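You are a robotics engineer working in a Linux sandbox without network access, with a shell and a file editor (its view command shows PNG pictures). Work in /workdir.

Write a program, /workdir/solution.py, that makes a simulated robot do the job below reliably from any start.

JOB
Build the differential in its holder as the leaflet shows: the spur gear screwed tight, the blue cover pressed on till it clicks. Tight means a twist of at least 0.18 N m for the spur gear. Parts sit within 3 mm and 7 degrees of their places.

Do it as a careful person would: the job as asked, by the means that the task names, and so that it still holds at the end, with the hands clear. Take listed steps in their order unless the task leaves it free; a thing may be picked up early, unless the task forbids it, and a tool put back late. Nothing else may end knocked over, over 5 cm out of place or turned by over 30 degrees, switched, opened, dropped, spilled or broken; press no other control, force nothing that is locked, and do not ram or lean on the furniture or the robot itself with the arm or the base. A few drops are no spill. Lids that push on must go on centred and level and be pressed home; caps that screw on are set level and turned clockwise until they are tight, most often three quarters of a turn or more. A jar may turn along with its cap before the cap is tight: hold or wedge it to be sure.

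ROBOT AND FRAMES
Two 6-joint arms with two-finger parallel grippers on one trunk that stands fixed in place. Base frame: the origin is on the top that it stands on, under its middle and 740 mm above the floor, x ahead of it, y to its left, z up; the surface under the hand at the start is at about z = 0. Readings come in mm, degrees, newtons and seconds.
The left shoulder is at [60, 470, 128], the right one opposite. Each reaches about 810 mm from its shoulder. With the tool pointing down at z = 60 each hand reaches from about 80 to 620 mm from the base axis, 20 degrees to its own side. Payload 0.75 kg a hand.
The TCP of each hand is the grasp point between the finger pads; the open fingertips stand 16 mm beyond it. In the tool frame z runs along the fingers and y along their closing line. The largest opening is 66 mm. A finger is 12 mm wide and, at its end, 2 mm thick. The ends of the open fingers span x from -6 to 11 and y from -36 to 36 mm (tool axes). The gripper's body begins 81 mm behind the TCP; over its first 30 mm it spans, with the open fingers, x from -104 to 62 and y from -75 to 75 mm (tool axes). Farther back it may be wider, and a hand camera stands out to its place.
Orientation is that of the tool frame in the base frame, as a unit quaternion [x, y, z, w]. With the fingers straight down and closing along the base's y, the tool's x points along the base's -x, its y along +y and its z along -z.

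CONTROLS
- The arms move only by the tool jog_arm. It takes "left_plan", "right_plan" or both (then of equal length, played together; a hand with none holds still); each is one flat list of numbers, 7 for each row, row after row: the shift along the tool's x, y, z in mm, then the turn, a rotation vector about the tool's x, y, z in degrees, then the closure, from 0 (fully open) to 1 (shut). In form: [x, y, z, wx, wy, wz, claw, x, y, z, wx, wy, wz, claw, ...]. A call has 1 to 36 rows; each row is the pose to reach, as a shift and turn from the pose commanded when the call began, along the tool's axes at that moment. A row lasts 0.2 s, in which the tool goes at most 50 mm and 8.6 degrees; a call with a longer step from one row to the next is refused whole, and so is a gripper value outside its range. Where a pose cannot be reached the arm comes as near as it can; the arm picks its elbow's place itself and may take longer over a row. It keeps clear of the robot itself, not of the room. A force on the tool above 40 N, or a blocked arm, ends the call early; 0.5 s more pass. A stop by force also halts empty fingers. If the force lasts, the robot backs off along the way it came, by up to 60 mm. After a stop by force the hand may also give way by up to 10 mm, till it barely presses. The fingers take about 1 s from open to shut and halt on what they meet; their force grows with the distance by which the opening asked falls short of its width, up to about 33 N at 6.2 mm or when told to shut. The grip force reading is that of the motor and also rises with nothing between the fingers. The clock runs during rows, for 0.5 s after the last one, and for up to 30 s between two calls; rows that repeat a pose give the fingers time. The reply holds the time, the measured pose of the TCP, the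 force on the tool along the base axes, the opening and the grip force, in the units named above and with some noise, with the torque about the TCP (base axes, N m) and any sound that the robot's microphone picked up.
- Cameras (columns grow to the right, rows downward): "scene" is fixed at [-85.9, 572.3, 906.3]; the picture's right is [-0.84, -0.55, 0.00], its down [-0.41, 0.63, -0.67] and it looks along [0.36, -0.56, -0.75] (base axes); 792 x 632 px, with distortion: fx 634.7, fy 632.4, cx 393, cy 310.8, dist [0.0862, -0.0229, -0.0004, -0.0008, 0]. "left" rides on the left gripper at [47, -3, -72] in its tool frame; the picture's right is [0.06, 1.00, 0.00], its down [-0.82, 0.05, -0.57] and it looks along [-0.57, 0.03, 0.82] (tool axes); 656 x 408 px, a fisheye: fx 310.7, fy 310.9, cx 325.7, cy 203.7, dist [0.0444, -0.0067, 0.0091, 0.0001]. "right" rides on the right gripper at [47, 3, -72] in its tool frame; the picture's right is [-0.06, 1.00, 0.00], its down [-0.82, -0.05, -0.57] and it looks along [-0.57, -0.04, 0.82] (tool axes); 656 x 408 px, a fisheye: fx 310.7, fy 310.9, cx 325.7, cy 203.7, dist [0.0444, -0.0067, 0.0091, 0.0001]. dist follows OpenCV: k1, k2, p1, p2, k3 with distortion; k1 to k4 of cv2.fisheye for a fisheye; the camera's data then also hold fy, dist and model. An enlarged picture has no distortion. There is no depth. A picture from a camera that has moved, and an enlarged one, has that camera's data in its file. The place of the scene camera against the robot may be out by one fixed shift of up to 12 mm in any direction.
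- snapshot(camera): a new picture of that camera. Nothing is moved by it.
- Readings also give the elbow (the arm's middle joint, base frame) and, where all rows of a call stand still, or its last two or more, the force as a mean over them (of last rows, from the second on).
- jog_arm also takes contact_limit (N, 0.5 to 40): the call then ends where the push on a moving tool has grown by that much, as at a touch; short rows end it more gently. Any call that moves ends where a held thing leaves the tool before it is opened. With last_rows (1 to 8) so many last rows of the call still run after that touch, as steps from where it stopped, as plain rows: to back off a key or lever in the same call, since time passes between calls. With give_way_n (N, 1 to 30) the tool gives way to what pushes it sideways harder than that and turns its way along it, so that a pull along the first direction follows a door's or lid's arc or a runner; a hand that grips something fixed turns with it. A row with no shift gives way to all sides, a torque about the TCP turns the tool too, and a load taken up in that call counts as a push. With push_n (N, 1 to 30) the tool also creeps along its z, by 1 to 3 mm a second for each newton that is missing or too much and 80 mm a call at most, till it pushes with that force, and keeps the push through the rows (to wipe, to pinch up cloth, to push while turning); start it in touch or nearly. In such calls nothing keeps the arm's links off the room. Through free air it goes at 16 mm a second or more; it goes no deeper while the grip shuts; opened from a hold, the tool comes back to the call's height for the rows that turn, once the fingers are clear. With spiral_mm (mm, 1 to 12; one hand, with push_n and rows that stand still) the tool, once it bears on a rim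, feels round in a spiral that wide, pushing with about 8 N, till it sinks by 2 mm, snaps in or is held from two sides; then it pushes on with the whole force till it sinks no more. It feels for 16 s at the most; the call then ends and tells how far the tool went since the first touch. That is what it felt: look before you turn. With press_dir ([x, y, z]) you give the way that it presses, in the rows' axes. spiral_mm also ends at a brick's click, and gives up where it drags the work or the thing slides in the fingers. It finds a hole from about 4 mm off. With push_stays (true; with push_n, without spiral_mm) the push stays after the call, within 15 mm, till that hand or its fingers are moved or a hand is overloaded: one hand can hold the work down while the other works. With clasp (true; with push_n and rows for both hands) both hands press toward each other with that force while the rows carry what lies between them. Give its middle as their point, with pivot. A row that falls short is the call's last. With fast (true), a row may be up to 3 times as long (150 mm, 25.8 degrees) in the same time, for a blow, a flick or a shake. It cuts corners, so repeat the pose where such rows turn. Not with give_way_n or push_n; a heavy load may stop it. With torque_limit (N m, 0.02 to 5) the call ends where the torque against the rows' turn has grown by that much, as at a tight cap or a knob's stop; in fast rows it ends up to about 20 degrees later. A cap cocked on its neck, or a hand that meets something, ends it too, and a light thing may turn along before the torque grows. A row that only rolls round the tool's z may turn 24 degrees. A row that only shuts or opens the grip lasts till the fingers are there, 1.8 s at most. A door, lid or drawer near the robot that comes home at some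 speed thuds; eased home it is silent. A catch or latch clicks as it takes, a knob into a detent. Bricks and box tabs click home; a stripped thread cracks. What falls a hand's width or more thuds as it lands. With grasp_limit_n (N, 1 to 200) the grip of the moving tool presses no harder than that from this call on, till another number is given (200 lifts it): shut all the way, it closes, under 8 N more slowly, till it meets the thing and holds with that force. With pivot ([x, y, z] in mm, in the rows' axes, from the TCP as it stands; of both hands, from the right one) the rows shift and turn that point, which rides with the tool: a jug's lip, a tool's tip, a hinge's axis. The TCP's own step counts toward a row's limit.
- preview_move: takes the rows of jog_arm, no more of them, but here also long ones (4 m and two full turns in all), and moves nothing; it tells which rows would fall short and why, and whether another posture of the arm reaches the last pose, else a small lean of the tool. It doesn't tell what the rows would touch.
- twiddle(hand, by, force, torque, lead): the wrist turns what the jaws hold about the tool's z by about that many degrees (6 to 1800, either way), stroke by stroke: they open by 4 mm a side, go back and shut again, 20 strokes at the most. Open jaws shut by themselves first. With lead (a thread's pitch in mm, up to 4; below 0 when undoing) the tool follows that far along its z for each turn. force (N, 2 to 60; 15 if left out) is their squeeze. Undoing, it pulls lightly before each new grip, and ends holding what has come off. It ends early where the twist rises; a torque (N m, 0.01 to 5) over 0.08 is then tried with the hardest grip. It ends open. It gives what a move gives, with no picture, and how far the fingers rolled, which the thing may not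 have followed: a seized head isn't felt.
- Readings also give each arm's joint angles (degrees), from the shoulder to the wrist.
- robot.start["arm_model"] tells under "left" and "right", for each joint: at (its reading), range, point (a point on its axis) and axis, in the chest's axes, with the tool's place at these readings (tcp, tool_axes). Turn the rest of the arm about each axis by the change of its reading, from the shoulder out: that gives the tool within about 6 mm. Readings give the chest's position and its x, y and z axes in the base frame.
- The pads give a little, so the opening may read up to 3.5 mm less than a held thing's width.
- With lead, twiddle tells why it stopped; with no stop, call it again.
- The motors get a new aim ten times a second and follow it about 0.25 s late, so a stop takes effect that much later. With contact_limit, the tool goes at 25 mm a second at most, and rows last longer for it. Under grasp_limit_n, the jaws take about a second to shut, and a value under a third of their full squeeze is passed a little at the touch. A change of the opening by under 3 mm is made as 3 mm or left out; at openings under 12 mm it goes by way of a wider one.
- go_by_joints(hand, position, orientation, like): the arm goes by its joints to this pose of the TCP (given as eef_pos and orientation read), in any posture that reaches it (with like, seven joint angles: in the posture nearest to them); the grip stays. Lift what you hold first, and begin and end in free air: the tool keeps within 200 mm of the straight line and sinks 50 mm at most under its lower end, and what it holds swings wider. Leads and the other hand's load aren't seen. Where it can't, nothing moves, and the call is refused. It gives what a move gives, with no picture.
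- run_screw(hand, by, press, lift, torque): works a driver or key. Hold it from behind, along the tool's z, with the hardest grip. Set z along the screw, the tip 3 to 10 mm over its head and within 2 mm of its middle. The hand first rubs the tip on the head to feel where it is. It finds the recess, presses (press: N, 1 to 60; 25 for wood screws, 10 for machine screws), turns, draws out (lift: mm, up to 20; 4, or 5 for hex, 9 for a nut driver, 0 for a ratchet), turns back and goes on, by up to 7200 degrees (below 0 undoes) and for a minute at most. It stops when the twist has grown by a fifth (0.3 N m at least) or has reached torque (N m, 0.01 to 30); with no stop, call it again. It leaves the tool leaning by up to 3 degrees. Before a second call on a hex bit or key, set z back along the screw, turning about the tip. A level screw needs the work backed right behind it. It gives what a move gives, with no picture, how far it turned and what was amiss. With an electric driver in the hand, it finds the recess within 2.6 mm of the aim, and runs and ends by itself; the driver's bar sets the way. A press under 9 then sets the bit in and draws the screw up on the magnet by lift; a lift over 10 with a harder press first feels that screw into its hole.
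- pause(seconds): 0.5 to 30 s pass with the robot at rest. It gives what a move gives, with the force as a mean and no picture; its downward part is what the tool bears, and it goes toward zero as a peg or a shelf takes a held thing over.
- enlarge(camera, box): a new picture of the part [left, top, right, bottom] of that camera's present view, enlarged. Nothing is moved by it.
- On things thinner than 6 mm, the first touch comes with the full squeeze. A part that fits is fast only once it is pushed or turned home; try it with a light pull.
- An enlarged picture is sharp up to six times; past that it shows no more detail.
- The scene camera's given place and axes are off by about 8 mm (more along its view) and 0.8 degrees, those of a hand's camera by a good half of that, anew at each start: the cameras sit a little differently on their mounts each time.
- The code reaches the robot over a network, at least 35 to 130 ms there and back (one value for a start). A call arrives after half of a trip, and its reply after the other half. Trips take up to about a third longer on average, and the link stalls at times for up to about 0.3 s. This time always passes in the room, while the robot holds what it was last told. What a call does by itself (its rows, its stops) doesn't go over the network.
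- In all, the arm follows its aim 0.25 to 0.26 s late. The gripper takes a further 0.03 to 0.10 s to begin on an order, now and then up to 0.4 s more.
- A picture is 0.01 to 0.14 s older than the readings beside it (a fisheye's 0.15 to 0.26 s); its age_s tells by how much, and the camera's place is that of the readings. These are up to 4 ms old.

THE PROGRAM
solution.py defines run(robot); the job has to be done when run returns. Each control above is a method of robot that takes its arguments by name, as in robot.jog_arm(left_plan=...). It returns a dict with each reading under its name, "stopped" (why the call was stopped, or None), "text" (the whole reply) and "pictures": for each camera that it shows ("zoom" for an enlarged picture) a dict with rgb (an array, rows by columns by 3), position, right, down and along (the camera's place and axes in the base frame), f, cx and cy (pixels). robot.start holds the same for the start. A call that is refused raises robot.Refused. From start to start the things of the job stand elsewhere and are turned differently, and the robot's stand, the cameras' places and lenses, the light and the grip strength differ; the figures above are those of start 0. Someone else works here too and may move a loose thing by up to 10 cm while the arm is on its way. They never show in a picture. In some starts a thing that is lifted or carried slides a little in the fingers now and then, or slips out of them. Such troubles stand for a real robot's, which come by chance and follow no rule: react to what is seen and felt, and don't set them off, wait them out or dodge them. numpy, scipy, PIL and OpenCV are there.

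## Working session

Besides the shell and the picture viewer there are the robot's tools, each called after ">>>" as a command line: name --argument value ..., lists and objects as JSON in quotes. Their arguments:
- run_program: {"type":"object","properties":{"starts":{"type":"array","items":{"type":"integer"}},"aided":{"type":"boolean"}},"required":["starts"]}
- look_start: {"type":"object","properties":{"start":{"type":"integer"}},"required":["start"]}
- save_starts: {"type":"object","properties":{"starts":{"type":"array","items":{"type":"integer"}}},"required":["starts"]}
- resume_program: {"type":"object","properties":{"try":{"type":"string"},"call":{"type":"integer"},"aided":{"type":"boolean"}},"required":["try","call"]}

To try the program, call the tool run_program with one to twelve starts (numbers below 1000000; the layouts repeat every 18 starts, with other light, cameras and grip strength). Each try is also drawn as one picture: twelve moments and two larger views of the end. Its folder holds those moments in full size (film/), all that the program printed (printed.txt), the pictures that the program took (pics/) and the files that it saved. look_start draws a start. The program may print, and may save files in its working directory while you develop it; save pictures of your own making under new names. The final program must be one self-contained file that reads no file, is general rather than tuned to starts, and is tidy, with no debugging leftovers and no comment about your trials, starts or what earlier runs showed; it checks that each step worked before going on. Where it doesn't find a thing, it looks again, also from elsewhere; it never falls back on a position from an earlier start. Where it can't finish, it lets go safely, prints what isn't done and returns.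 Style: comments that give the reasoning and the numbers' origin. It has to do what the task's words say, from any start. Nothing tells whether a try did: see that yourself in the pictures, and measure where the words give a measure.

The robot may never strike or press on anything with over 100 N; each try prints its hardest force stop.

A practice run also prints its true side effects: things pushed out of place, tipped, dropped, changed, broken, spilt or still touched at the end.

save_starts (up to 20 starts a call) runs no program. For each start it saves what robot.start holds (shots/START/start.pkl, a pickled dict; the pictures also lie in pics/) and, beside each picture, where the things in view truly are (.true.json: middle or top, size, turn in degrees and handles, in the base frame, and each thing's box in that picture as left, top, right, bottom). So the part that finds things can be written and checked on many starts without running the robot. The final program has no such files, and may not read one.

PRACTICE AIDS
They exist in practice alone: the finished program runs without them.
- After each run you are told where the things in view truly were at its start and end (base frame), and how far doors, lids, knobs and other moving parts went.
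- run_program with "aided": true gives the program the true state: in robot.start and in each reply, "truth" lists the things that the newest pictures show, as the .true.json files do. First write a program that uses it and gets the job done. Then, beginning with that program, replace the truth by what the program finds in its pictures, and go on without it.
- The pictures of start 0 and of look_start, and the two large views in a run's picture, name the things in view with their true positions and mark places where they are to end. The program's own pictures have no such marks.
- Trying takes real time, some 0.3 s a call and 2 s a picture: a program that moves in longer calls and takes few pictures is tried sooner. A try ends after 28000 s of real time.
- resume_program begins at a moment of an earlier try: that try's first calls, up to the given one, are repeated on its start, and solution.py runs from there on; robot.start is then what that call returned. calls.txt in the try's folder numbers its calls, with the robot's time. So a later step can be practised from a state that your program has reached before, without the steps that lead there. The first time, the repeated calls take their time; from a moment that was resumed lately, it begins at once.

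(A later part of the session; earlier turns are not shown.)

```bash
cd /workdir && ls runs/049_start240/film; ls runs/049_start240/pics | grep png | tr '\n' ' '; echo; cat dev/mont.py; cat dev/stages.py; cat dev/replay.py
```

```text
00_0s.png
01_27s.png
02_66s.png
03_93s.png
04_147s.png
05_188s.png
06_267s.png
07_331s.png
08_462s.png
09_586s.png
10_769s.png
11_844s.png
000_left.png 000_right.png 000_scene.png 007_zoom.png 011_zoom.png 015_zoom.png 018_zoom.png 021_zoom.png 023_zoom.png 026_zoom.png 031_zoom.png 034_zoom.png 037_zoom.png 039_zoom.png 042_zoom.png 046_zoom.png 047_zoom.png 049_zoom.png 053_zoom.png 054_zoom.png 056_zoom.png 059_zoom.png 060_zoom.png 062_zoom.png 064_zoom.png 065_zoom.png 066_zoom.png 069_zoom.png 070_zoom.png 071_zoom.png 076_zoom.png 077_zoom.png 078_zoom.png 081_zoom.png 082_zoom.png 083_zoom.png 086_zoom.png 087_zoom.png 088_zoom.png 091_zoom.png 092_zoom.png 093_zoom.png 096_zoom.png 097_zoom.png 099_zoom.png 105_zoom.png 107_zoom.png 112_zoom.png 116_zoom.png 120_zoom.png 122_zoom.png 126_zoom.png 133_zoom.png 136_zoom.png 144_zoom.png 149_zoom.png 155_zoom.png 160_zoom.png 163_zoom.png 167_zoom.png 174_zoom.png 176_zoom.png 180_zoom.png 185_zoom.png 189_zoom.png 194_zoom.png 197_zoom.png 199_zoom.png 201_zoom.png 214_zoom.png 215_zoom.png 216_zoom.png 219_zoom.png 220_zoom.png 221_zoom.png 223_zoom.png 224_zoom.png 225_zoom.png 227_zoom.png 228_zoom.png 229_zoom.png 231_zoom.png 232_zoom.png 233_zoom.png 237_zoom.png 238_zoom.png 239_zoom.png 241_zoom.png 242_zoom.png 243_zoom.png 245_zoom.png 246_zoom.png 247_zoom.png 249_zoom.png 250_zoom.png 251_zoom.png 254_zoom.png 255_zoom.png 256_zoom.png 259_zoom.png 260_zoom.png 261_zoom.png 263_zoom.png 264_zoom.png 265_zoom.png 268_zoom.png 269_zoom.png 270_zoom.png 272_zoom.png 273_zoom.png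 274_zoom.png 276_zoom.png 277_zoom.png 278_zoom.png 280_zoom.png 281_zoom.png 282_zoom.png 284_zoom.png 285_zoom.png 286_zoom.png 288_zoom.png 289_zoom.png 290_zoom.png 294_zoom.png 295_zoom.png 296_zoom.png 298_zoom.png 299_zoom.png 300_zoom.png 302_zoom.png 303_zoom.png 304_zoom.png 306_zoom.png 307_zoom.png 308_zoom.png 310_zoom.png 311_zoom.png 312_zoom.png 314_zoom.png 315_zoom.png 316_zoom.png 319_zoom.png 320_zoom.png 321_zoom.png 323_zoom.png 324_zoom.png 325_zoom.png 327_zoom.png 329_zoom.png 332_zoom.png 333_zoom.png 336_zoom.png 338_zoom.png 342_zoom.png 343_zoom.png 344_zoom.png 346_zoom.png 347_zoom.png 348_zoom.png 351_zoom.png 352_zoom.png 353_zoom.png 356_zoom.png 357_zoom.png 358_zoom.png 361_zoom.png 362_zoom.png 363_zoom.png 367_zoom.png 368_zoom.png 369_zoom.png 372_zoom.png 373_zoom.png 374_zoom.png 377_zoom.png 378_zoom.png 379_zoom.png 382_zoom.png 383_zoom.png 384_zoom.png 387_zoom.png 388_zoom.png 389_zoom.png 392_zoom.png 393_zoom.png 394_zoom.png 396_zoom.png 397_zoom.png 398_zoom.png 400_zoom.png 401_zoom.png 402_zoom.png 404_zoom.png 405_zoom.png 406_zoom.png 409_zoom.png 410_zoom.png 411_zoom.png 413_zoom.png 414_zoom.png 415_zoom.png 419_zoom.png 420_zoom.png 421_zoom.png 423_zoom.png 424_zoom.png 425_zoom.png 428_zoom.png 429_zoom.png 430_zoom.png 432_zoom.png 433_zoom.png 434_zoom.png 437_zoom.png 438_zoom.png 439_zoom.png 441_zoom.png 442_zoom.png 443_zoom.png 446_zoom.png 447_zoom.png 448_zoom.png 451_zoom.png 452_zoom.png 453_zoom.png 455_zoom.png 456_zoom.png 457_zoom.png 459_zoom.png 460_zoom.png 461_zoom.png 463_zoom.png 465_zoom.png 468_zoom.png 
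#!/usr/bin/env python3
"""mont.py out cols width files..."""
import sys, cv2, numpy as np, os
out,cols,w=sys.argv[1],int(sys.argv[2]),int(sys.argv[3]); ims=[]
for f in sys.argv[4:]:
    im=cv2.imread(f); h=int(im.shape[0]*w/im.shape[1]); im=cv2.resize(im,(w,h),interpolation=cv2.INTER_AREA if w<im.shape[1] else cv2.INTER_CUBIC)
    cv2.putText(im,os.path.basename(f)[:-4],(4,14),0,0.5,(0,255,255),1); ims.append(im)
H=max(i.shape[0] for i in ims); ims=[np.vstack([i,np.zeros((H-i.shape[0],w,3),np.uint8)]) for i in ims]
while len(ims)%cols: ims.append(np.zeros_like(ims[0]))
cv2.imwrite(out,np.vstack([np.hstack(ims[i:i+cols]) for i in range(0,len(ims),cols)]))
import sys,glob,json,os,cv2,numpy as np
rows=[]
for a in sys.argv[1:]:
    d,hx,hy=a.split(','); hx,hy=float(hx),float(hy)
    fs=sorted(glob.glob(f'runs/{d}/pics/*_zoom.png'),key=lambda f:int(os.path.basename(f).split('_')[0]))
    info=[json.load(open(f[:-4]+'.json')) for f in fs]
    near=[np.hypot(j['position'][0]-hx,j['position'][1]-hy)<110 and j['position'][2]<240 for j in info]
    F=[j.get('f',j.get('fx')) for j in info]; wide=[f for f,n in zip(F,near) if n]
    out=[]
    for i,(f,j) in enumerate(zip(fs,info)):
        if not(i>40 and near[i] and F[i]<min(F[40:])*1.06+0*wide[0]): continue
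        im=cv2.imread(f); R=np.array([j['right'],j['down'],j['along']]); q=R@(np.array([hx,hy,55.])-j['position']); fl=F[i]
        u=np.array([fl*q[0]/q[2]+j['cx'],fl*q[1]/q[2]+j['cy']]); h=fl*55/q[2]; k=110/h
        c=cv2.warpAffine(im,np.array([[k,0,110-u[0]*k],[0,k,110-u[1]*k]]),(220,220),flags=cv2.INTER_AREA); cv2.putText(c,d[-3:]+' '+os.path.basename(f)[:3],(3,14),0,0.45,(0,255,255)); out.append(c)
    print(d,len(out),sorted(set(np.round(F))))
    out=(out+[np.zeros((220,220,3),np.uint8)]*16)[:16]; rows+=[np.hstack(out[:8]),np.hstack(out[8:])]
cv2.imwrite('/tmp/m.png',np.vstack(rows))
import sys; sys.path.insert(0,'/workdir/dev')
exec(open("/workdir/dev/vz.py").read())
exec(open('/workdir/dev/note.py').read().replace("if view is not None:","if view is not None and _DEV.get('save'):"))
class Refused(Exception): pass
class Replay:
    """answers each picture call with the next logged picture; moves jump to the state just before it"""
    Refused=Refused
    def __init__(s,d,first=1):
        s.d=d; s.L=load(d); s.start=s.L[0][3]; s.start['pictures']={c:pic(f'{d}/pics/000_{c}.png') for c in('left','right','scene')}
        s.P=[i for i,l in enumerate(s.L) if l[1] in('enlarge','snapshot') and l[0]>=first]; s.k=0; s._n=0
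        s.files=sorted(glob.glob(d+'/pics/*_zoom.png'),key=lambda f:int(os.path.basename(f).split('_')[0]))
        s.allP=[i for i,l in enumerate(s.L) if l[1]=='enlarge']
    def state(s,i):
        while 'left_eef_pos' not in s.L[i][3]: i-=1
        return s.L[i][3]
    def picture(s,i): return pic(s.files[s.allP.index(i)])
    def view(s,arm,i):
        arm.take(s.state(i)); v=View(s.picture(i)); v.tool=arm.pose; v.cam=v.tool*arm.eye; v.blockers=[(finger_shape(arm.width),v.tool)]; return v
    def enlarge(s,**kw):
        i=s.P[s.k]; s.k+=1; s._n=s.L[i][0]; return {'pictures':{'zoom':s.picture(i)}}
    def jog_arm(s,**kw): return s.state(s.P[s.k])
    go_by_joints=jog_arm
def dview(d,n):
    """the view that note() saved at call n"""
    r=Replay(d); i=[l[0] for l in r.L].index(n); v=View(r.picture(i)); s=pickle.load(open('%s/v%04d.pkl'%(d,n),'rb'))
    v.cam=Pose(*s['cam']); v.tool=Pose(*s['tool']); side=r.L[i][2]['camera']; v.width=r.state(i)[side+'_gripper_width']
    v.blockers=[(finger_shape(v.width),v.tool)]; v.items=[Pose(*x) for x in s['items']]
    return v
```

```bash
cd /workdir && cat src/60_job.py
```

```text
# ---------------------------------------------------------------------------------------------------
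# The bench: where things are, and how the hands get about among them.

def facing_of(tool):
    return bearing_of(tool.R[:, 1]) - 90


def camera_on(arm, point, facing, lean, distance):
    """Tool pose from which the point shows at this distance, in the free part of the hand's picture."""
    R = hand_at(point, facing, lean).R
    return Pose(point - R @ (arm.eye.p + distance * turn(-Y * 18) @ Z), R)


# Where the hands stand to look over the table: a row down its middle, then one nearer and one farther.
STATIONS = ([(275, y, 250) for y in (-60, -160, -260, -360, -460, 460, 360, 260, 160, 60)],
            [(x, y, 200) for y in (-110, -210, -310, -410, 410, 310, 210, 110) for x in (200, 360)])
TILES = ((96, 0, 286, 170), (233, 0, 423, 170), (366, 0, 556, 170))


class Bench:
    def __init__(self, robot):
        self.arms = [Arm(robot, side) for side in ("left", "right")]
        self.parts = make_parts()
        self.holder, self.busy = None, None
        self.built = []                          # the parts in the holder, each with its pose there
        self.album = {}                          # the pictures of the first search, by station and tile

    @property
    def stack(self):
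        shape = Shape().add(HOLDER, Pose())
        for part, pose in self.built:
            shape.add(part.shape, pose)
        return shape

    @property
    def top(self):
        return max([50.0] + [pose.p[2] + part.height for part, pose in self.built])

    def on_holder(self, part):
        return part.place is not None and apart(part.middle(part.place), self.holder.p) < 45

    def sits(self, part, pose):
        """Whether the pose is the part's seat, by a little stricter a measure than the 3 mm and 7 degrees asked."""
        seen = self.holder.inv() * pose
        return np.linalg.norm(seen.p[:2]) < 2.5 and abs(seen.p[2] - part.seat) < 2.6 and tilt_of(seen) < 5

    def headroom(self, part):
        """The height above which the fingers are free to open and close over the part."""
        return max(part.extent()[3], self.top * self.on_holder(part))

    # -- getting about

    def park(self, arm):
        self.travel(arm, hand_at([330, 400 * arm.sign, 240], -30 * arm.sign))

    def use(self, arm):
        """One arm works at a time, so that the two never meet."""
        if self.busy not in (None, arm):
            self.park(self.busy)
        self.busy = arm

    def travel(self, arm, goal, floor=115.0):
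        """Up, across with the fingertips no lower than floor, and down."""
        if apart(goal.p, arm.pose.p) > 15 or abs(wrap(facing_of(goal) - facing_of(arm.pose))) > 10:
            if arm.tips[2] < floor - 5:
                arm.move(arm.raised(arm.pose, floor))
            if goal(PINCH)[2] < floor - 5:
                arm.move(arm.raised(goal, floor), speed=45)
        arm.move(goal, speed=45)

    def carry(self, arm, part, goal):
        """Travel with a part, low so that it wouldn't fall far: the tallest thing on the boards ends at 62 mm."""
        self.travel(arm, goal, floor=max(72, self.top + 10) + part.base + part.pinch.level)

    def least_lean(self, arm, pose_at, start=0):
        """The least lean at which pose_at(lean) is within the arm's reach: leaning keeps the wrist nearer."""
        return next((lean for lean in range(start, 50) if arm.stretch(pose_at(lean)) < STRETCH), 50)

    # -- calibration

    def holder_view(self, arm, point, turn_by, lean, distance):
        def pose_at(lean):
            return camera_on(arm, point, arm.outward(point) + turn_by, lean, distance)
        arm.move(pose_at(self.least_lean(arm, pose_at, lean)), speed=45)
        return arm.look([164, 0, 492, 260])

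    def find_holder(self, arm):
        """Look over the middle of the table, first for a holder that stands square, then at any turn."""
        for yaws in (np.arange(-9, 10, 4.5), np.arange(-90, 90, 5.0)):
            for x, y in ((275, -20), (230, 60), (320, 60), (320, -100), (230, -100)):
                view = self.holder_view(arm, np.array([x, y, 20.0]), 0, 0, 260)
                fit = view.search(HOLDER, flat(x, y), 90, yaws, depths=(-12, 12), spread=(15, 5), tries=8)
                note("find holder", arm.side, fit)
                if fit.support > 0.5:
                    return view, fit
        raise Trouble("the holder wasn't found")

    def calibrate(self):
        """Each joint reads off by a fixed angle of up to some degrees. Views of the holder from several
        sides give those angles: with them, all views must show it in one place, flat on the table."""
        views = []

        def misfit(x):                           # each term over its expected size
            errors = [x[3:] / 3]
            for arm, q, seen in views:
                k = 3 + 6 * self.arms.index(arm)
                pose, holder = arm.forward(q + x[k:k + 6])[0] * seen, flat(x[0], x[1], 0, x[2])
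                errors += [(pose(Z * 20) - holder(Z * 20)) / 0.3, turn_of(pose.R @ holder.R.T) / 0.2]
            return np.concatenate(errors)

        def learn(arm, view, fit):
            views.append((arm, arm.q.copy(), view.tool.inv() * fit))
            holder = self.holder or fit
            x = np.r_[holder.p[:2], holder.yaw, self.arms[0].offset, self.arms[1].offset]
            x = least_squares(misfit, x, loss="soft_l1", f_scale=2.0).x
            self.holder, self.arms[0].offset, self.arms[1].offset = flat(x[0], x[1], 0, x[2]), x[3:9], x[9:]
            note("calib", arm.side, fit.support, x, np.abs(misfit(x)[12:]).max())

        for arm in self.arms:
            self.use(arm)
            if self.holder is None:
                learn(arm, *self.find_holder(arm))
            for turn_by, lean, distance in ((0, 0, 250), (-40, 0, 190), (40, 0, 190), (0, 22, 180), (0, 0, 170),
                                            (-20, 12, 230), (20, 12, 230), (0, 30, 220)):
                known = sum(view[0] is arm for view in views)
                if known >= 5 or known and distance == 250:
                    continue
                view = self.holder_view(arm, self.holder(Z * 20), turn_by, lean, distance)
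                span, yaws, depths = (25, np.arange(-6, 7, 3), (0,)) if known else (70, np.arange(-12, 13, 4), (-12, 12))
                fit = view.search(HOLDER, self.holder, span, yaws, depths=depths, spread=(15, 5), tries=6)
                if fit.support > 0.45:
                    learn(arm, view, fit)
            if sum(view[0] is arm for view in views) < 3:
                raise Trouble("the holder was seen too badly to calibrate the arm")

    def prepare(self):
        for arm in self.arms:
            arm.anchor()
            self.park(arm)
        for arm in self.arms:
            for opening in (50, 40, 58):
                arm.grip(opening)
                if arm.calibrate_eye():
                    break
            note("eye", opening, arm.eye)
            arm.grip(OPEN)
        self.calibrate()
        # The bench stands against a wall on its right, which the elbow meets 545 mm from the holder.
        self.arms[1].elbow_limit = self.holder.p[1] - 530

    # -- looking for the parts

    def doubts(self, part, pose):
        """How much speaks against a sighting: misses there, the leaflet's print, or an emptied seat, whose
        rings can pass for a part that stands on end."""
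        middle, tilt = part.middle(pose), tilt_of(pose)
        seats = [other.origin.p for other in self.parts if other.carried and (other is not part or tilt > 35)]
        return (sum(apart(middle, p) < 10 for p in part.misses) + 2 * (middle[0] > self.holder.p[0] + 200)
                + any(apart(middle, p) < 15 for p in seats) * (2 if part.slender and abs(tilt - 90) > 55 else 1))

    def assign(self, seen, wanted):
        """Give each wanted part its best free sighting, and return the poorest quality among them.

        The hub of a larger part can pass for a cup, so the larger parts choose first."""
        qualities = dict.fromkeys(wanted, 0.0)
        for part in wanted:
            part.place = None
        options = [(quality * 0.7 ** self.doubts(part, pose), part, pose) for quality, part, pose in seen]
        for quality, part, pose in sorted(options, key=lambda option: (-option[1].radius, -option[0])):
            taken = [(self.holder.p, 30)] + [(other.middle(other.place), other.radius + 5) for other in self.parts if other.place]
            if part.place is None and all(apart(part.middle(pose), p) > r for p, r in taken):
                qualities[part], part.place = quality, pose
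        for a, b in combinations(wanted, 2):     # of two alike, the one on the left board goes in first
            if a.shape is b.shape and a.place and b.place and a.place.p[1] < b.place.p[1]:
                a.place, b.place = b.place, a.place
        return min(qualities.values())

    def find(self, wanted, near=None):
        """Look over the table, from near outward, till all the wanted parts are seen well.

        The first search looks from the whole middle row, as later pictures are compared with these."""
        seen, first = [], not self.album
        for stations, enough in zip(STATIONS, (0.25 if wanted[0].carried else 0.36, 0.0)):
            for station in stations if near is None else sorted(stations, key=lambda s: apart(s, near)):
                arm = self.arms[int(station[1] < 0)]
                goal = hand_at(station, -90 * arm.sign)
                if not arm.reaches(goal):
                    continue
                self.use(arm)
                self.travel(arm, goal)
                for box in TILES:
                    view = arm.look(box)
                    view.blockers.append((self.stack, self.holder))
                    seen += sightings(view, wanted, self.album.get((station, box)))
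                    if first:
                        self.album[station, box] = view
                    note("survey", view=view)
                if self.assign(seen, wanted) > 0.45 and not (first and stations is STATIONS[0]):
                    break
            note("FOUND", self.assign(seen, wanted), *[x for part in wanted for x in (part.name, part.place)])
            if self.assign(seen, wanted) > enough:
                return

    # -- planning a grasp

    def obstacles(self, but):
        """What stands on the table, as upright cylinders: x, y, radius, top. The first is the robot's mast."""
        things = [(0, 0, 50, 900), (*self.holder.p[:2], 29, self.top)]
        things += [(*self.holder([0, y, 0])[:2], 12, 50) for y in (-29, 29)]
        return np.array(things + [part.extent() for part in self.parts if part.place and part is not but])

    def clearance(self, tool, opening, things):
        """Least gap between the things and the open fingers or the gripper's body."""
        points = [(x, s * (opening / 2 + y), TIP - h) for h in (0, 6, 12, 20, 30, 45, 60) for s in (1, -1)
                  for x in (TIP_FAR - 0.32 * h, PINCH[0], TIP_NEAR + 0.21 * h) for y in (0.085 * h, 1 + 0.43 * h)]
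        P = tool(points + BODY)
        sideways = np.linalg.norm(P[:, None, :2] - things[:, :2], axis=2) - things[:, 2]
        return min(np.maximum(sideways, P[:, 2:] - things[:, 3]).min(), tool(BODY)[:, 2].min() - 20)

    def awkwardness(self, arm, pinch, tool, things):
        """What speaks against having the hand here, open for this pinch; in degrees of lean, as all costs are."""
        roll = abs(wrap(facing_of(tool) - arm.outward(tool(WRIST))))
        # The hand's place scatters least across the arm's plane, so it best closes that way.
        return ((0.2 if pinch.wall else 0.03) * roll + 0.5 * max(0, roll - 140)
                + 4 * max(0, 10 - self.clearance(tool, pinch.opening, things))
                + 0.3 * max(0, tool(BODY)[:, 0].max() - self.holder.p[0] - 190)      # toward the leaflet
                + 0.5 * max(0, arm.stretch(tool) - 540) + 0.5 * max(0, 175 - apart(tool(WRIST), arm.shoulder))
                + 0.05 * abs(tool.p[1] - arm.shoulder[1]) + 100 * abs(tool.R[2, 1]))  # one finger lower

    def over_holder(self, arm, part, lean):
        """The cost of putting the part in with this lean, and the best facing; None if there is none."""
        high, options = self.holder(Z * (max(part.stops[0] + 20, 80) + part.pinches[0].level)), []
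        for rank, angle in enumerate(part.facings if -20 <= lean <= 40 else ()):
            for facing in self.holder.yaw + np.array([angle, -angle, 180 - angle, angle - 180]):
                roll = abs(wrap(facing - arm.outward(high)))
                if roll < 60 and arm.stretch(hand_at(high, facing, lean)) < STRETCH:
                    options.append((abs(lean) + 0.5 * rank + 0.02 * roll, facing))
        return min(options, default=(45 + 0.3 * abs(lean), None))

    def holds(self, part):
        """The ways to hold the part, as (cost, arm, pinch, grasp, facing over the holder).

        A part keeps the hand's lean from pick to place, so one lean has to suit both. Where it doesn't,
        the facing is None: the part must be put aside and taken anew."""
        main, *spares = part.pinches
        for arm, lean in product(self.arms, range(-44, 61, 2)):
            cost, facing = self.over_holder(arm, part, lean)
            yield cost, arm, main, main.grasp(lean), facing
        for arm, pinch, lean in product(self.arms, spares if part.carried else (), range(-180, 180, 10)):
            yield 80, arm, pinch, pinch.grasp(lean), None

    def plan(self, part):
        """Choose the pinch. Returns the arm, the grasp (the tool's pose in the part's frame) and the facing."""
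        if part.corners is None:                 # a tilted part's level diameter is among those tried
            part.place = Pose(part.place.p, turn(swing(Z, part.place.axis)) @ turn(Z * bearing_of(part.place.axis)))
        things, plans = self.obstacles(part), []
        places = [part.place * flat(0, 0, 0, angle) for angle in range(0, 360, 15 if part.corners is None else 90)]
        earlier = [(pinch, way) for point, pinch, way in part.grasps if apart(point, part.middle(part.place)) < 10]
        for (cost, arm, pinch, grasp, facing), place in product(self.holds(part), places):
            tool = place * grasp
            slant = 180 - tilt_of(tool)
            tried = sum(other is pinch and abs(wrap(facing_of(tool) - way, 180)) < 25 for other, way in earlier)
            if slant < 56 and arm.stretch(tool) < STRETCH + 15 and tried < 4:
                plans.append((cost + self.awkwardness(arm, pinch, tool, things) + 0.3 * slant + 12 * tried,
                              arm, pinch, grasp, facing, place))
        for cost, arm, pinch, grasp, facing, place in sorted(plans, key=lambda plan: plan[0]):
            if arm.reaches(place * grasp, (place * grasp).moved(Z * 50)):
                self.use(arm)
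                if arm.allows(place * grasp):
                    note("plan", part.name, arm.side, "pinch", part.pinches.index(pinch), cost, "lean", 180 - tilt_of(grasp), "slant", 180 - tilt_of(place * grasp), "facing", facing_of(place * grasp), facing)
< truncated lines 273-380 >
...r shows from here: that takes out what is left of the arm's errors at this posture."""
        fit = view.search(self.stack, self.holder, 3, spread=(1.0, 0.4))
        if fit.support < 0.35:
            fit = view.search(self.stack, self.holder, 15, np.arange(-6, 7, 3), spread=(3.0, 1.5))
        if fit.support >= 0.35:
            self.holder = fit
        return fit

    def measure(self, arm, part, held):
        """One picture of both the held part and the holder. Returns the part's pose in the hand and in the holder."""
        view = arm.look(part.box)
        view.blockers.append((self.stack, self.holder))
        fit = self.in_hand(arm, view, part, held)
        view.blockers[-1] = (part.shape, fit)
        base = self.check_holder(view)
        note("measure", self.holder.inv() * fit, "sup %.2f %.2f" % (fit.support, base.support), "holder", self.holder, view=view, items=[(self.stack, base), (part.shape, fit)])
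        if base.support < 0.25:
            raise Trouble("the holder isn't where it was")
        return view.tool.inv() * fit, self.holder.inv() * fit

    def align(self, arm, part, held, height, facing):
        for _ in range(4):
            arm.settle(self.tool_for(part, held, height, facing), 0.6, 1.5)
            held, seen = self.measure(arm, part, held)
            if np.linalg.norm(seen.p[:2]) < 0.9 and tilt_of(seen) < 1.5:
                break
        return held

    def place(self, arm, part, held, facing):
        """Line the part up, lower it and let it go. If it stands on an edge, line it up afresh."""
        self.carry(arm, part, self.tool_for(part, held, max(part.stops[0] + 6, self.top + 10 + part.base), facing))
        held, seen = self.measure(arm, part, held)
        for _ in range(5):
            for height in part.stops:
                held = self.align(arm, part, held, height, facing)
            arm.move(self.tool_for(part, held, part.release, facing), speed=4, touching=True)
            held, seen = self.measure(arm, part, held)
            if seen.p[2] < part.release + 2:
                break
            note("STUCK", part.name, seen)
            arm.move(self.tool_for(part, held, part.stops[0], facing), speed=6, touching=True)
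        else:
            raise Trouble("the " + part.name + " doesn't go in")
        self.source = None
        arm.grip(min(part.pinch.opening, part.pinch.width + 7))
        arm.lift(max(self.top, part.seat + part.height, arm.tips[2]) + 8 - arm.tips[2], speed=15)
        arm.grip(OPEN)

    def resting(self, part, held):
        """How the held part can be set on the table: upright if the hand may lean that far, else on its side."""
        poses = []
        for lean in sorted(range(-60, 61, 2), key=abs):
            tool = hand_at((0, 0, 0), 0, lean)
            pose = tool * held
            shift = Z * part.bulk(pose)[1] - part.middle(pose)
            if (tool(BODY) + shift)[:, 2].min() > 20:
                poses.append(pose.moved(shift))
        if min(map(tilt_of, poses)) < 10:
            return flat(0, 0, part.base)
        return min(poses, key=lambda pose: round((tilt_of(pose) - 90) / 8) ** 2)

    def put_aside(self, arm, part, held):
        """Set the part down on a free place, best before or behind the holder, where both hands reach."""
        things, rest, main, options = self.obstacles(part), self.resting(part, held), part.pinches[0], []
        radius = part.bulk(rest)[0]
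        for x, y, spin in product(range(-120, 121, 30), range(-180, 181, 30), range(0, 360, 20)):
            place = flat(*self.holder([x, y, 0]), spin) * rest
            room = (np.linalg.norm(things[:, :2] - part.middle(place)[:2], axis=1) - things[:, 2]).min()
            if room > radius + 20 and np.hypot(x, y) > radius + 62:                  # off the holder's plate
                tools = [place * held.inv()]
                if tilt_of(rest) > 45:           # there must also be room for the leaning hand that stands it up
                    tools.append(hand_at(place(Z * main.level), bearing_of(-place.axis), 46))
                cost = sum(self.awkwardness(arm, pinch, tool, things) for pinch, tool in zip((part.pinch, main), tools))
                options.append((cost + 0.15 * abs(y) + 0.05 * abs(x), place, tools))
        for _, place, tools in sorted(options, key=lambda option: option[0]):
            if arm.reaches(*tools, *(tool.moved(Z * 50) for tool in tools)) and all(map(arm.allows, tools)):
                note("aside", place, tools[0])
                self.carry(arm, part, tools[0].moved(Z * 25))
                self.source, part.place = tools[0], place
                return self.let_go(part)
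        raise Trouble("there is no room to put the " + part.name + " down")

    def let_go(self, part):
        """Set down what is still in the hand where it came from, and lift the open hand."""
        arm, source, self.source = self.busy, self.source, None
        try:
            if source:
                arm.grip(0)
            if source and arm.width > 1.5:
                self.carry(arm, part, source.moved(Z * 25))
                arm.move(source, speed=4, touching=True)
                arm.move(arm.pose, touching=True)    # eases the push, should it have landed early
        except Trouble as why:
            print("The", part.name, "couldn't be set down where it came from:", why)
        arm.grip(max(part.pinch.opening, arm.width + 4))
        if arm.tips[2] < self.top + 15:
            arm.lift(30, speed=15, touching=True)
        arm.grip(OPEN)

    # -- checking

    def spot(self, view, part):
        """The part's pose on the holder, seated or askew, or None if the picture doesn't show it there.

        The stack's own edges can lend an absent part much support; but then those that it should hide show too."""
        nominal, fingers = flat(0, 0, part.seat, part.corners or 0), view.blockers

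        def stack_edges(*cover):
            view.blockers = [*fingers, *cover]
            fit = view.refine(self.stack, self.holder, spread=(0.05, 0.05), reach=1, count=1500)
            return np.array([fit.support * fit.points, fit.points])

        view.blockers = [*fingers, (part.shape, self.holder * nominal)]
        self.check_holder(view)
        view.blockers = [*fingers, (self.stack, self.holder)]
        home = view.search(part.shape, self.holder * nominal, 2, spread=(1.5, 2))
        off = max((part.seek(view, self.holder * nominal.moved(Z * rise), 8, spread=(3, 5))
                   for rise in np.arange(4, max(self.top, part.release) + 6 - part.seat, 5)), key=lambda fit: fit.support)
        bare = stack_edges()
        for fit in (home, off):
            showing, hidden = bare - stack_edges((part.shape, fit))
            fit.evidence = fit.support - (showing + 2) / (hidden + 8)        # with few edges hidden, a quarter is assumed
        note("INSPECT", part.name, self.holder.inv() * home, home.support, home.evidence, "off", self.holder.inv() * off, off.support, off.evidence, view=view, items=[(part.shape, home), (part.shape, off)])
        fit = off if off.evidence > home.evidence + 0.08 and off.p[2] > home.p[2] else home
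        return fit if fit.support + fit.evidence > 0.68 else None

    def inspect(self, arm, part):
        """Look for the part on the holder, from up to three sides, and return whether it sits on its seat.

        If it lies there askew, its place is noted, so that it is picked up again."""
        top, askew = self.holder(Z * (max(self.top, part.seat + part.height) + 12)), []
        for side in (0, -45, 45):
            if side or apart(arm.tips, top) > 40:
                facing = arm.outward(top) + side
                self.travel(arm, hand_at(top, facing, self.least_lean(arm, lambda lean: hand_at(top, facing, lean))), top[2])
            fit = self.spot(arm.look(WIDE_BOX), part)
            if fit is None:
                continue
            if self.sits(part, fit):
                self.built.append((part, flat(0, 0, part.seat, (self.holder.inv() * fit).yaw)))
                return True
            askew.append(fit)
        part.place = max(askew, key=lambda fit: fit.evidence, default=None)
        return False

    def locate(self, part):
        """Look for a part that was let go or lost, first where that was. Returns whether it sits on its seat."""
        near = self.busy.tips
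        if part.carried and apart(near, self.holder.p) < 70 and self.inspect(self.busy, part):
            return True
        if part.place is None:
            self.find([part], near)
        return part.place is None and part.carried and self.inspect(self.busy, part)

    def install(self, part):
        """Get one part to its seat, trying afresh after each mishap."""
        blanks = 0                               # searches that found nothing like it
        for _ in range(20):
            if blanks > 1 or len(part.misses) > 7:
                raise Trouble("the " + part.name + " wasn't found within reach")
            try:
                if part.place is None and self.locate(part):
                    return
                if part.place is None:
                    blanks += 1
                    continue
                arm, grasp, facing = self.plan(part)
                held = self.pick(arm, part, grasp)
                if facing is None:
                    self.put_aside(arm, part, held)
                else:
                    self.place(arm, part, held, facing)
            except Trouble as why:
                print("Trying again:", why)
                self.let_go(part)
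                if self.on_holder(part):         # any touch may have made it drop onto its seat
                    part.place = None
        raise Trouble("the " + part.name + " couldn't be put in")

    # -- the spur gear and the cover

    def stroke(self, arm, gear, way):
        """Turn the gear by its rim for up to 300 degrees, on (way 1) or off (-1). Returns whether it is tight."""
        grasp = hand_at(Z * 5, arm.outward(self.holder.p) + 150 * way) * Pose(X * PINCH[0])
        self.travel(arm, flat(*gear.place.p) * grasp.moved(Z * 25), floor=95)
        self.sight(arm, gear, 5)
        arm.settle(flat(*gear.place.p) * grasp, 0.7, 1.5, touching=True)
        arm.grip(0)
        tight = False
        if abs(arm.width - 2 * gear.radius) < 5:
            arm.move(arm.pose, push=2)           # a light push, so that the thread's start is found
            try:
                for _ in range(3):
                    arm.roll(100 * way, 4, PITCH, torque_limit=0.15 if way > 0 else 1.0)
                    self.running.append(abs(arm.moment[2]))
            except Trouble:                      # the twist has risen
                note("twist", arm.moment)
                tight = way > 0 and self.tighten(arm)
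        note("stroke", arm.width, self.holder.inv()(arm.tips), np.array(self.running[-3:]))
        arm.grip(OPEN)
        arm.lift(25, touching=True)
        return tight

    def tighten(self, arm):
        """Go on in small steps till the twist is 0.3 N m above that of the free run, which is mostly the
        wrist's friction. That is well over the 0.18 N m asked; the thread bears more than twice as much."""
        for _ in range(16):
            note("  tighten", arm.moment[2])
            if arm.moment[2] > np.median(self.running) + 0.3:
                return True
            arm.roll(1.5, 1)
        return False

    def screw(self, gear):
        """Screw the gear home, with the nearer arm, whose wrist can stand upright over it.

        It takes three turns. If it gets tight while it stands high it is cocked, and is backed off."""
        arm = min(self.arms, key=lambda arm: np.linalg.norm(arm.shoulder - self.holder.p))
        self.use(arm)
        arm.grip(OPEN)
        gear.place = self.holder * self.built[-1][1]
        for _ in range(12):
            try:
                if self.stroke(arm, gear, 1):
                    self.sight(arm, gear, 5)
                    note("SCREWED", self.holder.inv() * gear.place)
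                    if (self.holder.inv() * gear.place).p[2] < GEAR_HOME + 2.5:
                        self.built[-1], gear.place = (gear, flat(0, 0, GEAR_HOME)), None
                        return
                    self.stroke(arm, gear, -1)
            except Trouble as why:
                print("Trying again:", why)
                self.let_go(gear)
                gear.place = self.holder * flat(0, 0, (gear.seat + GEAR_HOME) / 2)
        raise Trouble("the spur gear didn't get tight")

    def press(self, cover):
        """Press the cover down with both fingertips on its flat top, harder each time, till it clicks."""
        arm, point = self.busy, self.holder(Z * (cover.seat + cover.height))
        for facing in (facing_of(arm.pose), arm.outward(point) + 30, arm.outward(point) - 30):
            top = hand_at(point, facing, self.least_lean(arm, lambda lean: hand_at(point + Z * 20, facing, lean)))
            try:
                arm.grip(25)
                arm.move(top.moved(Z * 15))
                arm.settle(top.moved(Z * 4), 0.7, 1)
                for push in range(8, 25, 2):
                    arm.move(top, speed=3, push=push)
                    note("press", push, arm.force, self.holder.inv()(arm.tips), arm.heard)
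                    if "snap" in arm.heard or arm.force[2] > 35:     # the robot stops itself at 40 N
                        break
            except Trouble as why:
                print("Trying again:", why)
            arm.lift(15, touching=True)
            if "snap" in arm.heard:
                arm.grip(OPEN)
                self.built[-1] = (cover, flat(0, 0, COVER_HOME))
                return
        raise Trouble("the cover didn't click")

    def finish(self):
        """Open the hands and take them out of the way."""
        for arm in self.arms:
            try:
                if arm is self.busy and arm.claw:
                    self.let_go(self.parts[min(len(self.built), len(self.parts) - 1)])
                self.park(arm)
            except Trouble as why:
                print("The", arm.side, "hand couldn't be parked:", why)


def run(robot):
    job = Job(robot)
    try:
        job.prepare()
        job.find(job.parts)
        for part in job.parts:
            note("=====", part.name, part.place, job.arms[0].reply["clock"])
            job.install(part)
            if part.name == "spur gear":
                job.screw(part)
            elif part.name == "cover":
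                job.press(part)
        print("The differential is built: the spur gear is tight and the cover has clicked.")
    except Trouble as why:
        print("Not finished:", why)
        print("Not put in:", ", ".join(part.name for part in job.parts[len(job.built):]) or "nothing")
    job.finish()
```

```bash
cd /workdir && sed -n 268,385p src/60_job.py
```

```text
        for cost, arm, pinch, grasp, facing, place in sorted(plans, key=lambda plan: plan[0]):
            if arm.reaches(place * grasp, (place * grasp).moved(Z * 50)):
                self.use(arm)
                if arm.allows(place * grasp):
                    note("plan", part.name, arm.side, "pinch", part.pinches.index(pinch), cost, "lean", 180 - tilt_of(grasp), "slant", 180 - tilt_of(place * grasp), "facing", facing_of(place * grasp), facing)
                    part.place, part.pinch = place, pinch
                    part.grasps.append((part.middle(place), pinch, facing_of(place * grasp)))
                    return arm, grasp, facing
        part.missed()
        raise Trouble("no hand can reach the " + part.name)


# ---------------------------------------------------------------------------------------------------
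# The job.

PITCH = 1.5                              # of the case's thread
GEAR_HOME, COVER_HOME = 63.0, 77.0       # their heights once screwed tight and pressed on


class Job(Bench):
    def __init__(self, robot):
        super().__init__(robot)
        self.source = None                       # while a part is in the hand: the tool's pose as it took it
        self.running = [0.13]                    # twists read while the gear runs freely; the first is the wrist's own

    # -- picking

    def sight(self, arm, part, span):
        """Look at a part that lies before the hand, and correct its place."""
        view, last = arm.look(part.box), part.place
        fit = part.seek(view, last, span, *(((-5, 0, 5), (6, 4)) if span > 5 else ((0,), (3, 3))))
        if part.carried and span > 5 and (fit.support < 0.46 or tilt_of(fit) > 35):
            other = max(part.tumbles(view, part.middle(last), span), key=lambda other: other.support, default=fit)
            fit = other if other.support > max(fit.support + 0.06, 0.5) else fit
        note("sight", part.name, fit, view=view, items=[(part.shape, fit)])
        if fit.support < 0.38:
            part.missed()
            raise Trouble("the " + part.name + " isn't where it was")
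        part.place = fit
        if gap(last, fit)[1] > 12:
            raise Trouble("the " + part.name + " lies otherwise than the grasp was planned for")

    def in_hand(self, arm, view, part, held):
        """The held part's pose in the picture. It may have slid in the fingers since it was last seen."""
        fit = view.search(part.shape, view.tool * held, 4, spread=(2, 3))
        if fit.support < 0.4:
            other = view.search(part.shape, view.tool * held, 10, tilts=TILTS[:7], depths=(-5, 0, 5), spread=(4, 8), tries=6)
            fit = other if other.support > fit.support + 0.08 else fit
        if fit.support < 0.3 or arm.width < 1.5:
            raise Trouble("the " + part.name + " isn't in the hand")
        return fit

    def straddle(self, arm, part, grasp, opening):
        """Bring the fingers down on both sides of a part, looking at it twice on the way."""
        def above(height):
            tool = part.place * grasp
            return tool.moved(Z * (self.headroom(part) + height - tool(PINCH)[2]))
        arm.grip(opening)
        if arm.width > opening + 4:
            raise Trouble("there is something between the fingers")
        self.travel(arm, above(35))
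        self.sight(arm, part, 15)
        if self.sits(part, part.place):
            raise Trouble("the " + part.name + " has dropped onto its seat")
        arm.settle(above(7), 2, 2)
        self.sight(arm, part, 4)
        narrow = opening - part.pinch.width < 6
        if narrow:                               # the opening comes out up to 1.5 mm off; place the inner finger
            grasp = grasp.moved(Y * (arm.width - opening) / 2)
            arm.settle(above(2.5), 0.5, 1)
        goal = part.place * grasp
        arm.settle(goal, 1.2, 0.7, tries=4, speed=2 if narrow else 15, touching=True)
        note("at grasp", goal.inv() * arm.pose, arm.width)
        if (arm.tips - goal(PINCH))[2] > 1.8:
            raise Trouble("the fingers didn't get down beside the " + part.name)

    def widen_gap(self, arm, part, grasp):
        """The seal lies round a boss with a gap of 1.5 mm. Pushed over, it leaves room for a fingertip."""
        self.straddle(arm, part, grasp.moved(Y * (3.2 - part.pinch.wall) + Z * 0.7), 64)
        arm.grip(2 * part.radius)
        arm.grip(62)
        arm.lift(self.headroom(part) + 8 - arm.tips[2], touching=True)

    def pick(self, arm, part, grasp):
        """Take the part up. Returns its pose in the tool's frame."""
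        if part.pinch.wall:
            self.widen_gap(arm, part, grasp)
        self.straddle(arm, part, grasp, part.pinch.opening)
        tool, held = arm.pose, arm.pose.inv() * part.place
        arm.grip(0)
        note("width", arm.width, part.pinch.width, arm.reply[arm.side + "_grasp_force"])
        if arm.width < 1.5 and not part.pinch.wall:
            part.missed()
        if not max(1.5, part.pinch.width - 5) < arm.width < part.pinch.width + 2.5:
            raise Trouble("the fingers didn't close on the " + part.name)
        held.p[1] -= held(grasp(PINCH))[1]       # closing has centred it
        self.source, part.origin, part.place = tool, part.origin or part.place, None
        arm.lift(40, touching=True)
        view = arm.look(part.box)
        fit = self.in_hand(arm, view, part, held)
        note("held", (grasp * view.tool.inv() * fit), fit.support, view=view, items=[(part.shape, fit)])
        return view.tool.inv() * fit

    # -- placing

    def tool_for(self, part, held, height, facing):
        """Tool pose that has the held part upright on the holder's axis at this height."""
        target = self.holder * flat(0, 0, height, part.corners or 0)
        spin = wrap(facing - facing_of(target * held.inv()))
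        return target * flat(0, 0, 0, spin if part.corners is None else 90 * round(spin / 90)) * held.inv()

    def check_holder(self, view):
        """Where the holder shows from here: that takes out what is left of the arm's errors at this posture."""
        fit = view.search(self.stack, self.holder, 3, spread=(1.0, 0.4))
        if fit.support < 0.35:
            fit = view.search(self.stack, self.holder, 15, np.arange(-6, 7, 3), spread=(3.0, 1.5))
        if fit.support >= 0.35:
            self.holder = fit
```

```bash
cd /workdir && cat src/40_parts.py
```

```text
# ---------------------------------------------------------------------------------------------------
# The parts, in the leaflet's order.

@dataclass(eq=False)
class Pinch:
    """A way to take a part between the fingertips."""
    width: float                 # the part's width there
    level: float                 # the fingertips' height on it
    gape: float = 14.0           # by how much the fingers open wider than it
    wall: float = 0.0            # if it is taken by its wall: the radius midway between the open fingers
    depth: float = 0.0           # how far the fingertips reach on beyond that place
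    roll: float = 0.0            # 0 closes across the part's axis, 90 along it

    @property
    def opening(self):
        return min(OPEN, self.width + self.gape)

    def grasp(self, lean):
        """The tool's pose in the part's frame."""
        return Pose((0, self.wall, self.level), turn(X * self.roll)) * hand_at((0, 0, 0), 0, lean) * Pose(Z * self.depth)


@dataclass(eq=False)
class Part:
    """stops, release and seat are heights of the part's origin above the table, on the holder's axis."""
    name: str
    shape: Shape
    marks: list                  # how it looks from above (see Overhead); full values are typical readings
    radius: float
    height: float
    pinches: list                # the first is for putting it in, the others for fetching it after a fall
    stops: tuple                 # where it is lined up: just above each close fit
    release: float               # where it is let go
    seat: float                  # where it then comes to rest
    corners: float = None        # if not round: its turn against the holder, every 90 degrees
    facings: tuple = (60, 75, 45, 90)    # the hand's bearings against the holder that keep it off the jaws
    base: float = 0.0            # its origin's height when it lies on the table
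    place: Pose = None           # where it lies, if that is known
    origin: Pose = None          # where a hand first took it from, if one has
    misses: list = field(default_factory=list)   # places where it was thought to be, and wasn't
    grasps: list = field(default_factory=list)   # each try to take it: where it lay, the pinch and the hand's bearing

    def __post_init__(self):
        self.pinch = self.pinches[0]             # the one in use

    @property
    def carried(self):
        return self.origin is not None

    @property
    def box(self):
        return WIDE_BOX if self.pinch.wall else NEAR_BOX

    def missed(self):
        self.misses.append(self.middle(self.place))
        self.place = None

    @property
    def slender(self):
        return self.height > 4 * self.radius

    def middle(self, pose):
        return pose(Z * (self.height - self.base) / 2)

    def bulk(self, pose):
        """How far it reaches from its middle: sideways, and up or down."""
        tilt = np.radians(tilt_of(pose))
        c, s, half = abs(np.cos(tilt)), np.sin(tilt), (self.height + self.base) / 2
        return max(self.radius, self.radius * c + half * s), half * c + self.radius * s

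    def extent(self):
        """The upright cylinder round it where it lies: x, y, radius, top."""
        middle, (sideways, up) = self.middle(self.place), self.bulk(self.place)
        return np.array([*middle[:2], sideways, middle[2] + up])

    def seek(self, view, guess, span, depths=(0,), spread=(6, 4), turns=(-10, -5, 0, 5, 10)):
        """Fit it near the guess; if that fits badly, it may lie tilted, on an edge or a seat."""
        square = self.corners is not None
        fit = view.search(self.shape, guess, span, turns if square else (0,), depths=depths, spread=spread)
        if fit.support < 0.46:
            other = view.search(self.shape, flat(*guess.p, guess.yaw), span, np.arange(-40, 41, 10) if square else (0,),
                                TILTS, spread=(spread[0], 8), tries=8)
            if other.support > fit.support + 0.04:
                return other
        return fit

    def tumbles(self, view, point, span):
        """Fits of it with its middle near the point, as it may lie after a fall.

        A cup may lie any way round. A disc lands the way up that it fell, at worst leaning on something."""
        steepest = 180 if self.slender else 45
        middle, spins = self.middle(Pose()), (0,) if self.corners is None else range(0, 90, 10)
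        lies = [Pose(R=turn(X * tilt)) * flat(*-middle, spin) for tilt in range(0, 181 if self.slender else 71, 10) for spin in spins]
        starts = view.sweep(self.shape, lies, steepest, point, span, 10)
        fits = [view.refine(self.shape, start, spread=(8, 10), reach=8, count=150) for start in starts]
        return [fit for fit in fits if tilt_of(fit) <= steepest and view.in_sight(self.shape, fit) > 0.7]

    def fallen(self, view, new):
        """Good fits of it that lie on the table or a board, within the mask of what is new."""
        fits = [fit for point in view.clusters(new, max(self.radius, self.height / 2))
                for fit in self.tumbles(view, point, max(15, self.radius))]
        return [fit for fit in fits if fit.support > 0.45 and view.covered(self.shape, fit, new) > 0.75
                and -7 < self.middle(fit)[2] - self.bulk(fit)[1] < 30]


TILTS = [(0, 0)] + [(turn(Z * a) @ X * tilt)[:2] for tilt, n in ((15, 6), (30, 12)) for a in np.arange(n) * 360 / n]


def make_parts():
    cup, bearing, bevel = cup_shape(), bearing_shape(), bevel_shape()
    bearing_marks = [("gold", 10.2, 12.1, 8, 0.65), ("ring", 12.3, 12.3, 8, 0.75), ("ring", 10, 10, 8, 0.75)]
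    endwise = [Pinch(46, 23, depth=3, roll=roll) for roll in (90, -90)]      # for a cup that lies along an edge
    return [
        Part("lower drive cup", cup, [("ring", 3.8, 5, 45.4, 0.35), ("ring", 9, 9, 24, 0.42), ("ring", 9, 9, 1, 0.28)],
             radius=9, height=46, pinches=[Pinch(10, 35), Pinch(18, 17, depth=3), Pinch(10, 33, depth=3), *endwise],
             stops=(37,), release=9.5, seat=8),
        Part("lower bearing", bearing, bearing_marks,
             radius=14, height=8, pinches=[Pinch(28, 3.5)], stops=(57, 38), release=33, seat=32, facings=(75, 90, 60)),
        Part("case", case_shape(), [("red", 8, 24, 26, 1.3)],
             radius=27, height=38, pinches=[Pinch(48, 21)], stops=(57,), release=32.5, seat=32, corners=0, facings=(90,)),
        # The fingers don't fit into the case beside a bevel gear; it drops the rest, guided by the wall.
        Part("lower bevel gear", bevel, [("teeth", 10.5, 16.5, 5.5, 0.6), ("ring", 5.2, 6.25, 7.5, 0.7)],
             radius=18, height=8, pinches=[Pinch(35.6, 0.3)], stops=(73.5,), release=71, seat=46),
        # Taken by the backs of two pinions, well above the pins (radius 2.5): a touch on a pin tips it.
        Part("spider", spider_shape(), [("gold", 10, 16, 3, 0.5), ("teeth", 10, 16, 5, 0.35)],
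             radius=22, height=8, pinches=[Pinch(33.5, 3.9, gape=8)], stops=(75.5,), release=68, seat=58.5,
             corners=45, facings=(45,), base=7.5),
        Part("upper bevel gear", flipped(bevel, 8),
             [("ring", 17.5, 17.5, 7.5, 0.65), ("plain", 8, 9.5, 8, 0.9), ("ring", 5.2, 6.25, 7.5, 0.6)],
             radius=18, height=8, pinches=[Pinch(35.6, 4.7)], stops=(73,), release=66.5, seat=63),
        # Soft, so taken by its wall. The inner finger clears the boss in it from a radius of 21.7 mm on,
        # and the ring itself up to about 23: it is aimed at 22.3.
        Part("seal ring", SEAL, [("green", 23.5, 26.5, 3, 0.45), ("ring", 27, 27, 3, 0.7), ("ring", 23, 23, 3, 0.7)],
             radius=27, height=3, pinches=[Pinch(4, 0.3, gape=3.2, wall=25.9)], stops=(74,), release=71.5, seat=60),
        Part("spur gear", spur_shape(),
             [("busy", 25, 28, 11, 0.7), ("teeth", 26, 28, 9, 0.15), ("plain", 13, 21, 14, 0.9), ("ring", 6.2, 8, 21.5, 0.4)],
             radius=28.5, height=22, pinches=[Pinch(16, 16)], stops=(75,), release=67.3, seat=67.5),
        Part("upper bearing", bearing, bearing_marks,
             radius=14, height=8, pinches=[Pinch(28, 3)], stops=(88,), release=77.5, seat=77),
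        Part("cover", COVER, [("blue", 11, 17, 10.5, 1.2), ("ring", 17.2, 17.2, 10.5, 0.7), ("ring", 10, 10, 10.5, 0.7)],
             radius=17.5, height=10.5, pinches=[Pinch(35, 4)], stops=(88,), release=79, seat=78),
        Part("upper drive cup", flipped(cup, 46), [("ring", 8.2, 9, 46, 0.4), ("ring", 6, 6, 46, 0.4), ("busy", 9, 9, 22, 0.55)],
             radius=9, height=46, pinches=[Pinch(18, 35), Pinch(18, 29, depth=3), Pinch(10, 13, depth=3), *endwise],
             stops=(89,), release=64, seat=63),
    ]


def sightings(view, parts, before):
    """All that looks like one of the parts in a picture from above, as (quality, part, pose).

    before is an earlier picture from here, if there is one. A part that has been carried off is new in
    this one, unless it fell back into its place; and it may have fallen over."""
    overhead, found = Overhead(view, 9.0), []    # things lie from 0 to 18 mm up
    for part in parts:
        fits = []
        for score, spot in overhead.spots(part.marks, 6):
            if score < 0.55:
                continue
            fit = part.seek(view, spot, 3, (-8, 0, 8), (10, 2), np.arange(-40, 41, 10))
            quality = score * fit.support
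            if part.slender:                     # from straight above, an empty seat looks like a cup
                quality *= min(1, np.linalg.norm(swing(Z, view.cam.p - fit.p)) / 16)
            if quality > 0.28 and -8 < fit.p[2] - part.base < 32:
                # From this far a small tilt is more likely an error; the close look will tell.
                fits.append((quality, fit if tilt_of(fit) > 8 else flat(*fit.p, fit.yaw)))
        if part.carried and before:
            new = view.changes(before)
            fits = [(quality, fit) for quality, fit in fits
                    if apart(fit.p, part.origin.p) < 10 or view.covered(part.shape, fit, new) > 0.4]
            if all(quality < 0.45 for quality, _ in fits):
                fits += [(0.9 * fit.support, fit) for fit in part.fallen(view, new)]
        found += [(quality, part, fit) for quality, fit in fits]
    return found
```

```bash
cd /workdir && P=runs/049_start240/pics; python3 dev/mont.py /tmp/m.png 4 400 $P/{160,163,167,174,176,180,185,189,194,197,199,201}_zoom.png
```

```text
(no output)
```

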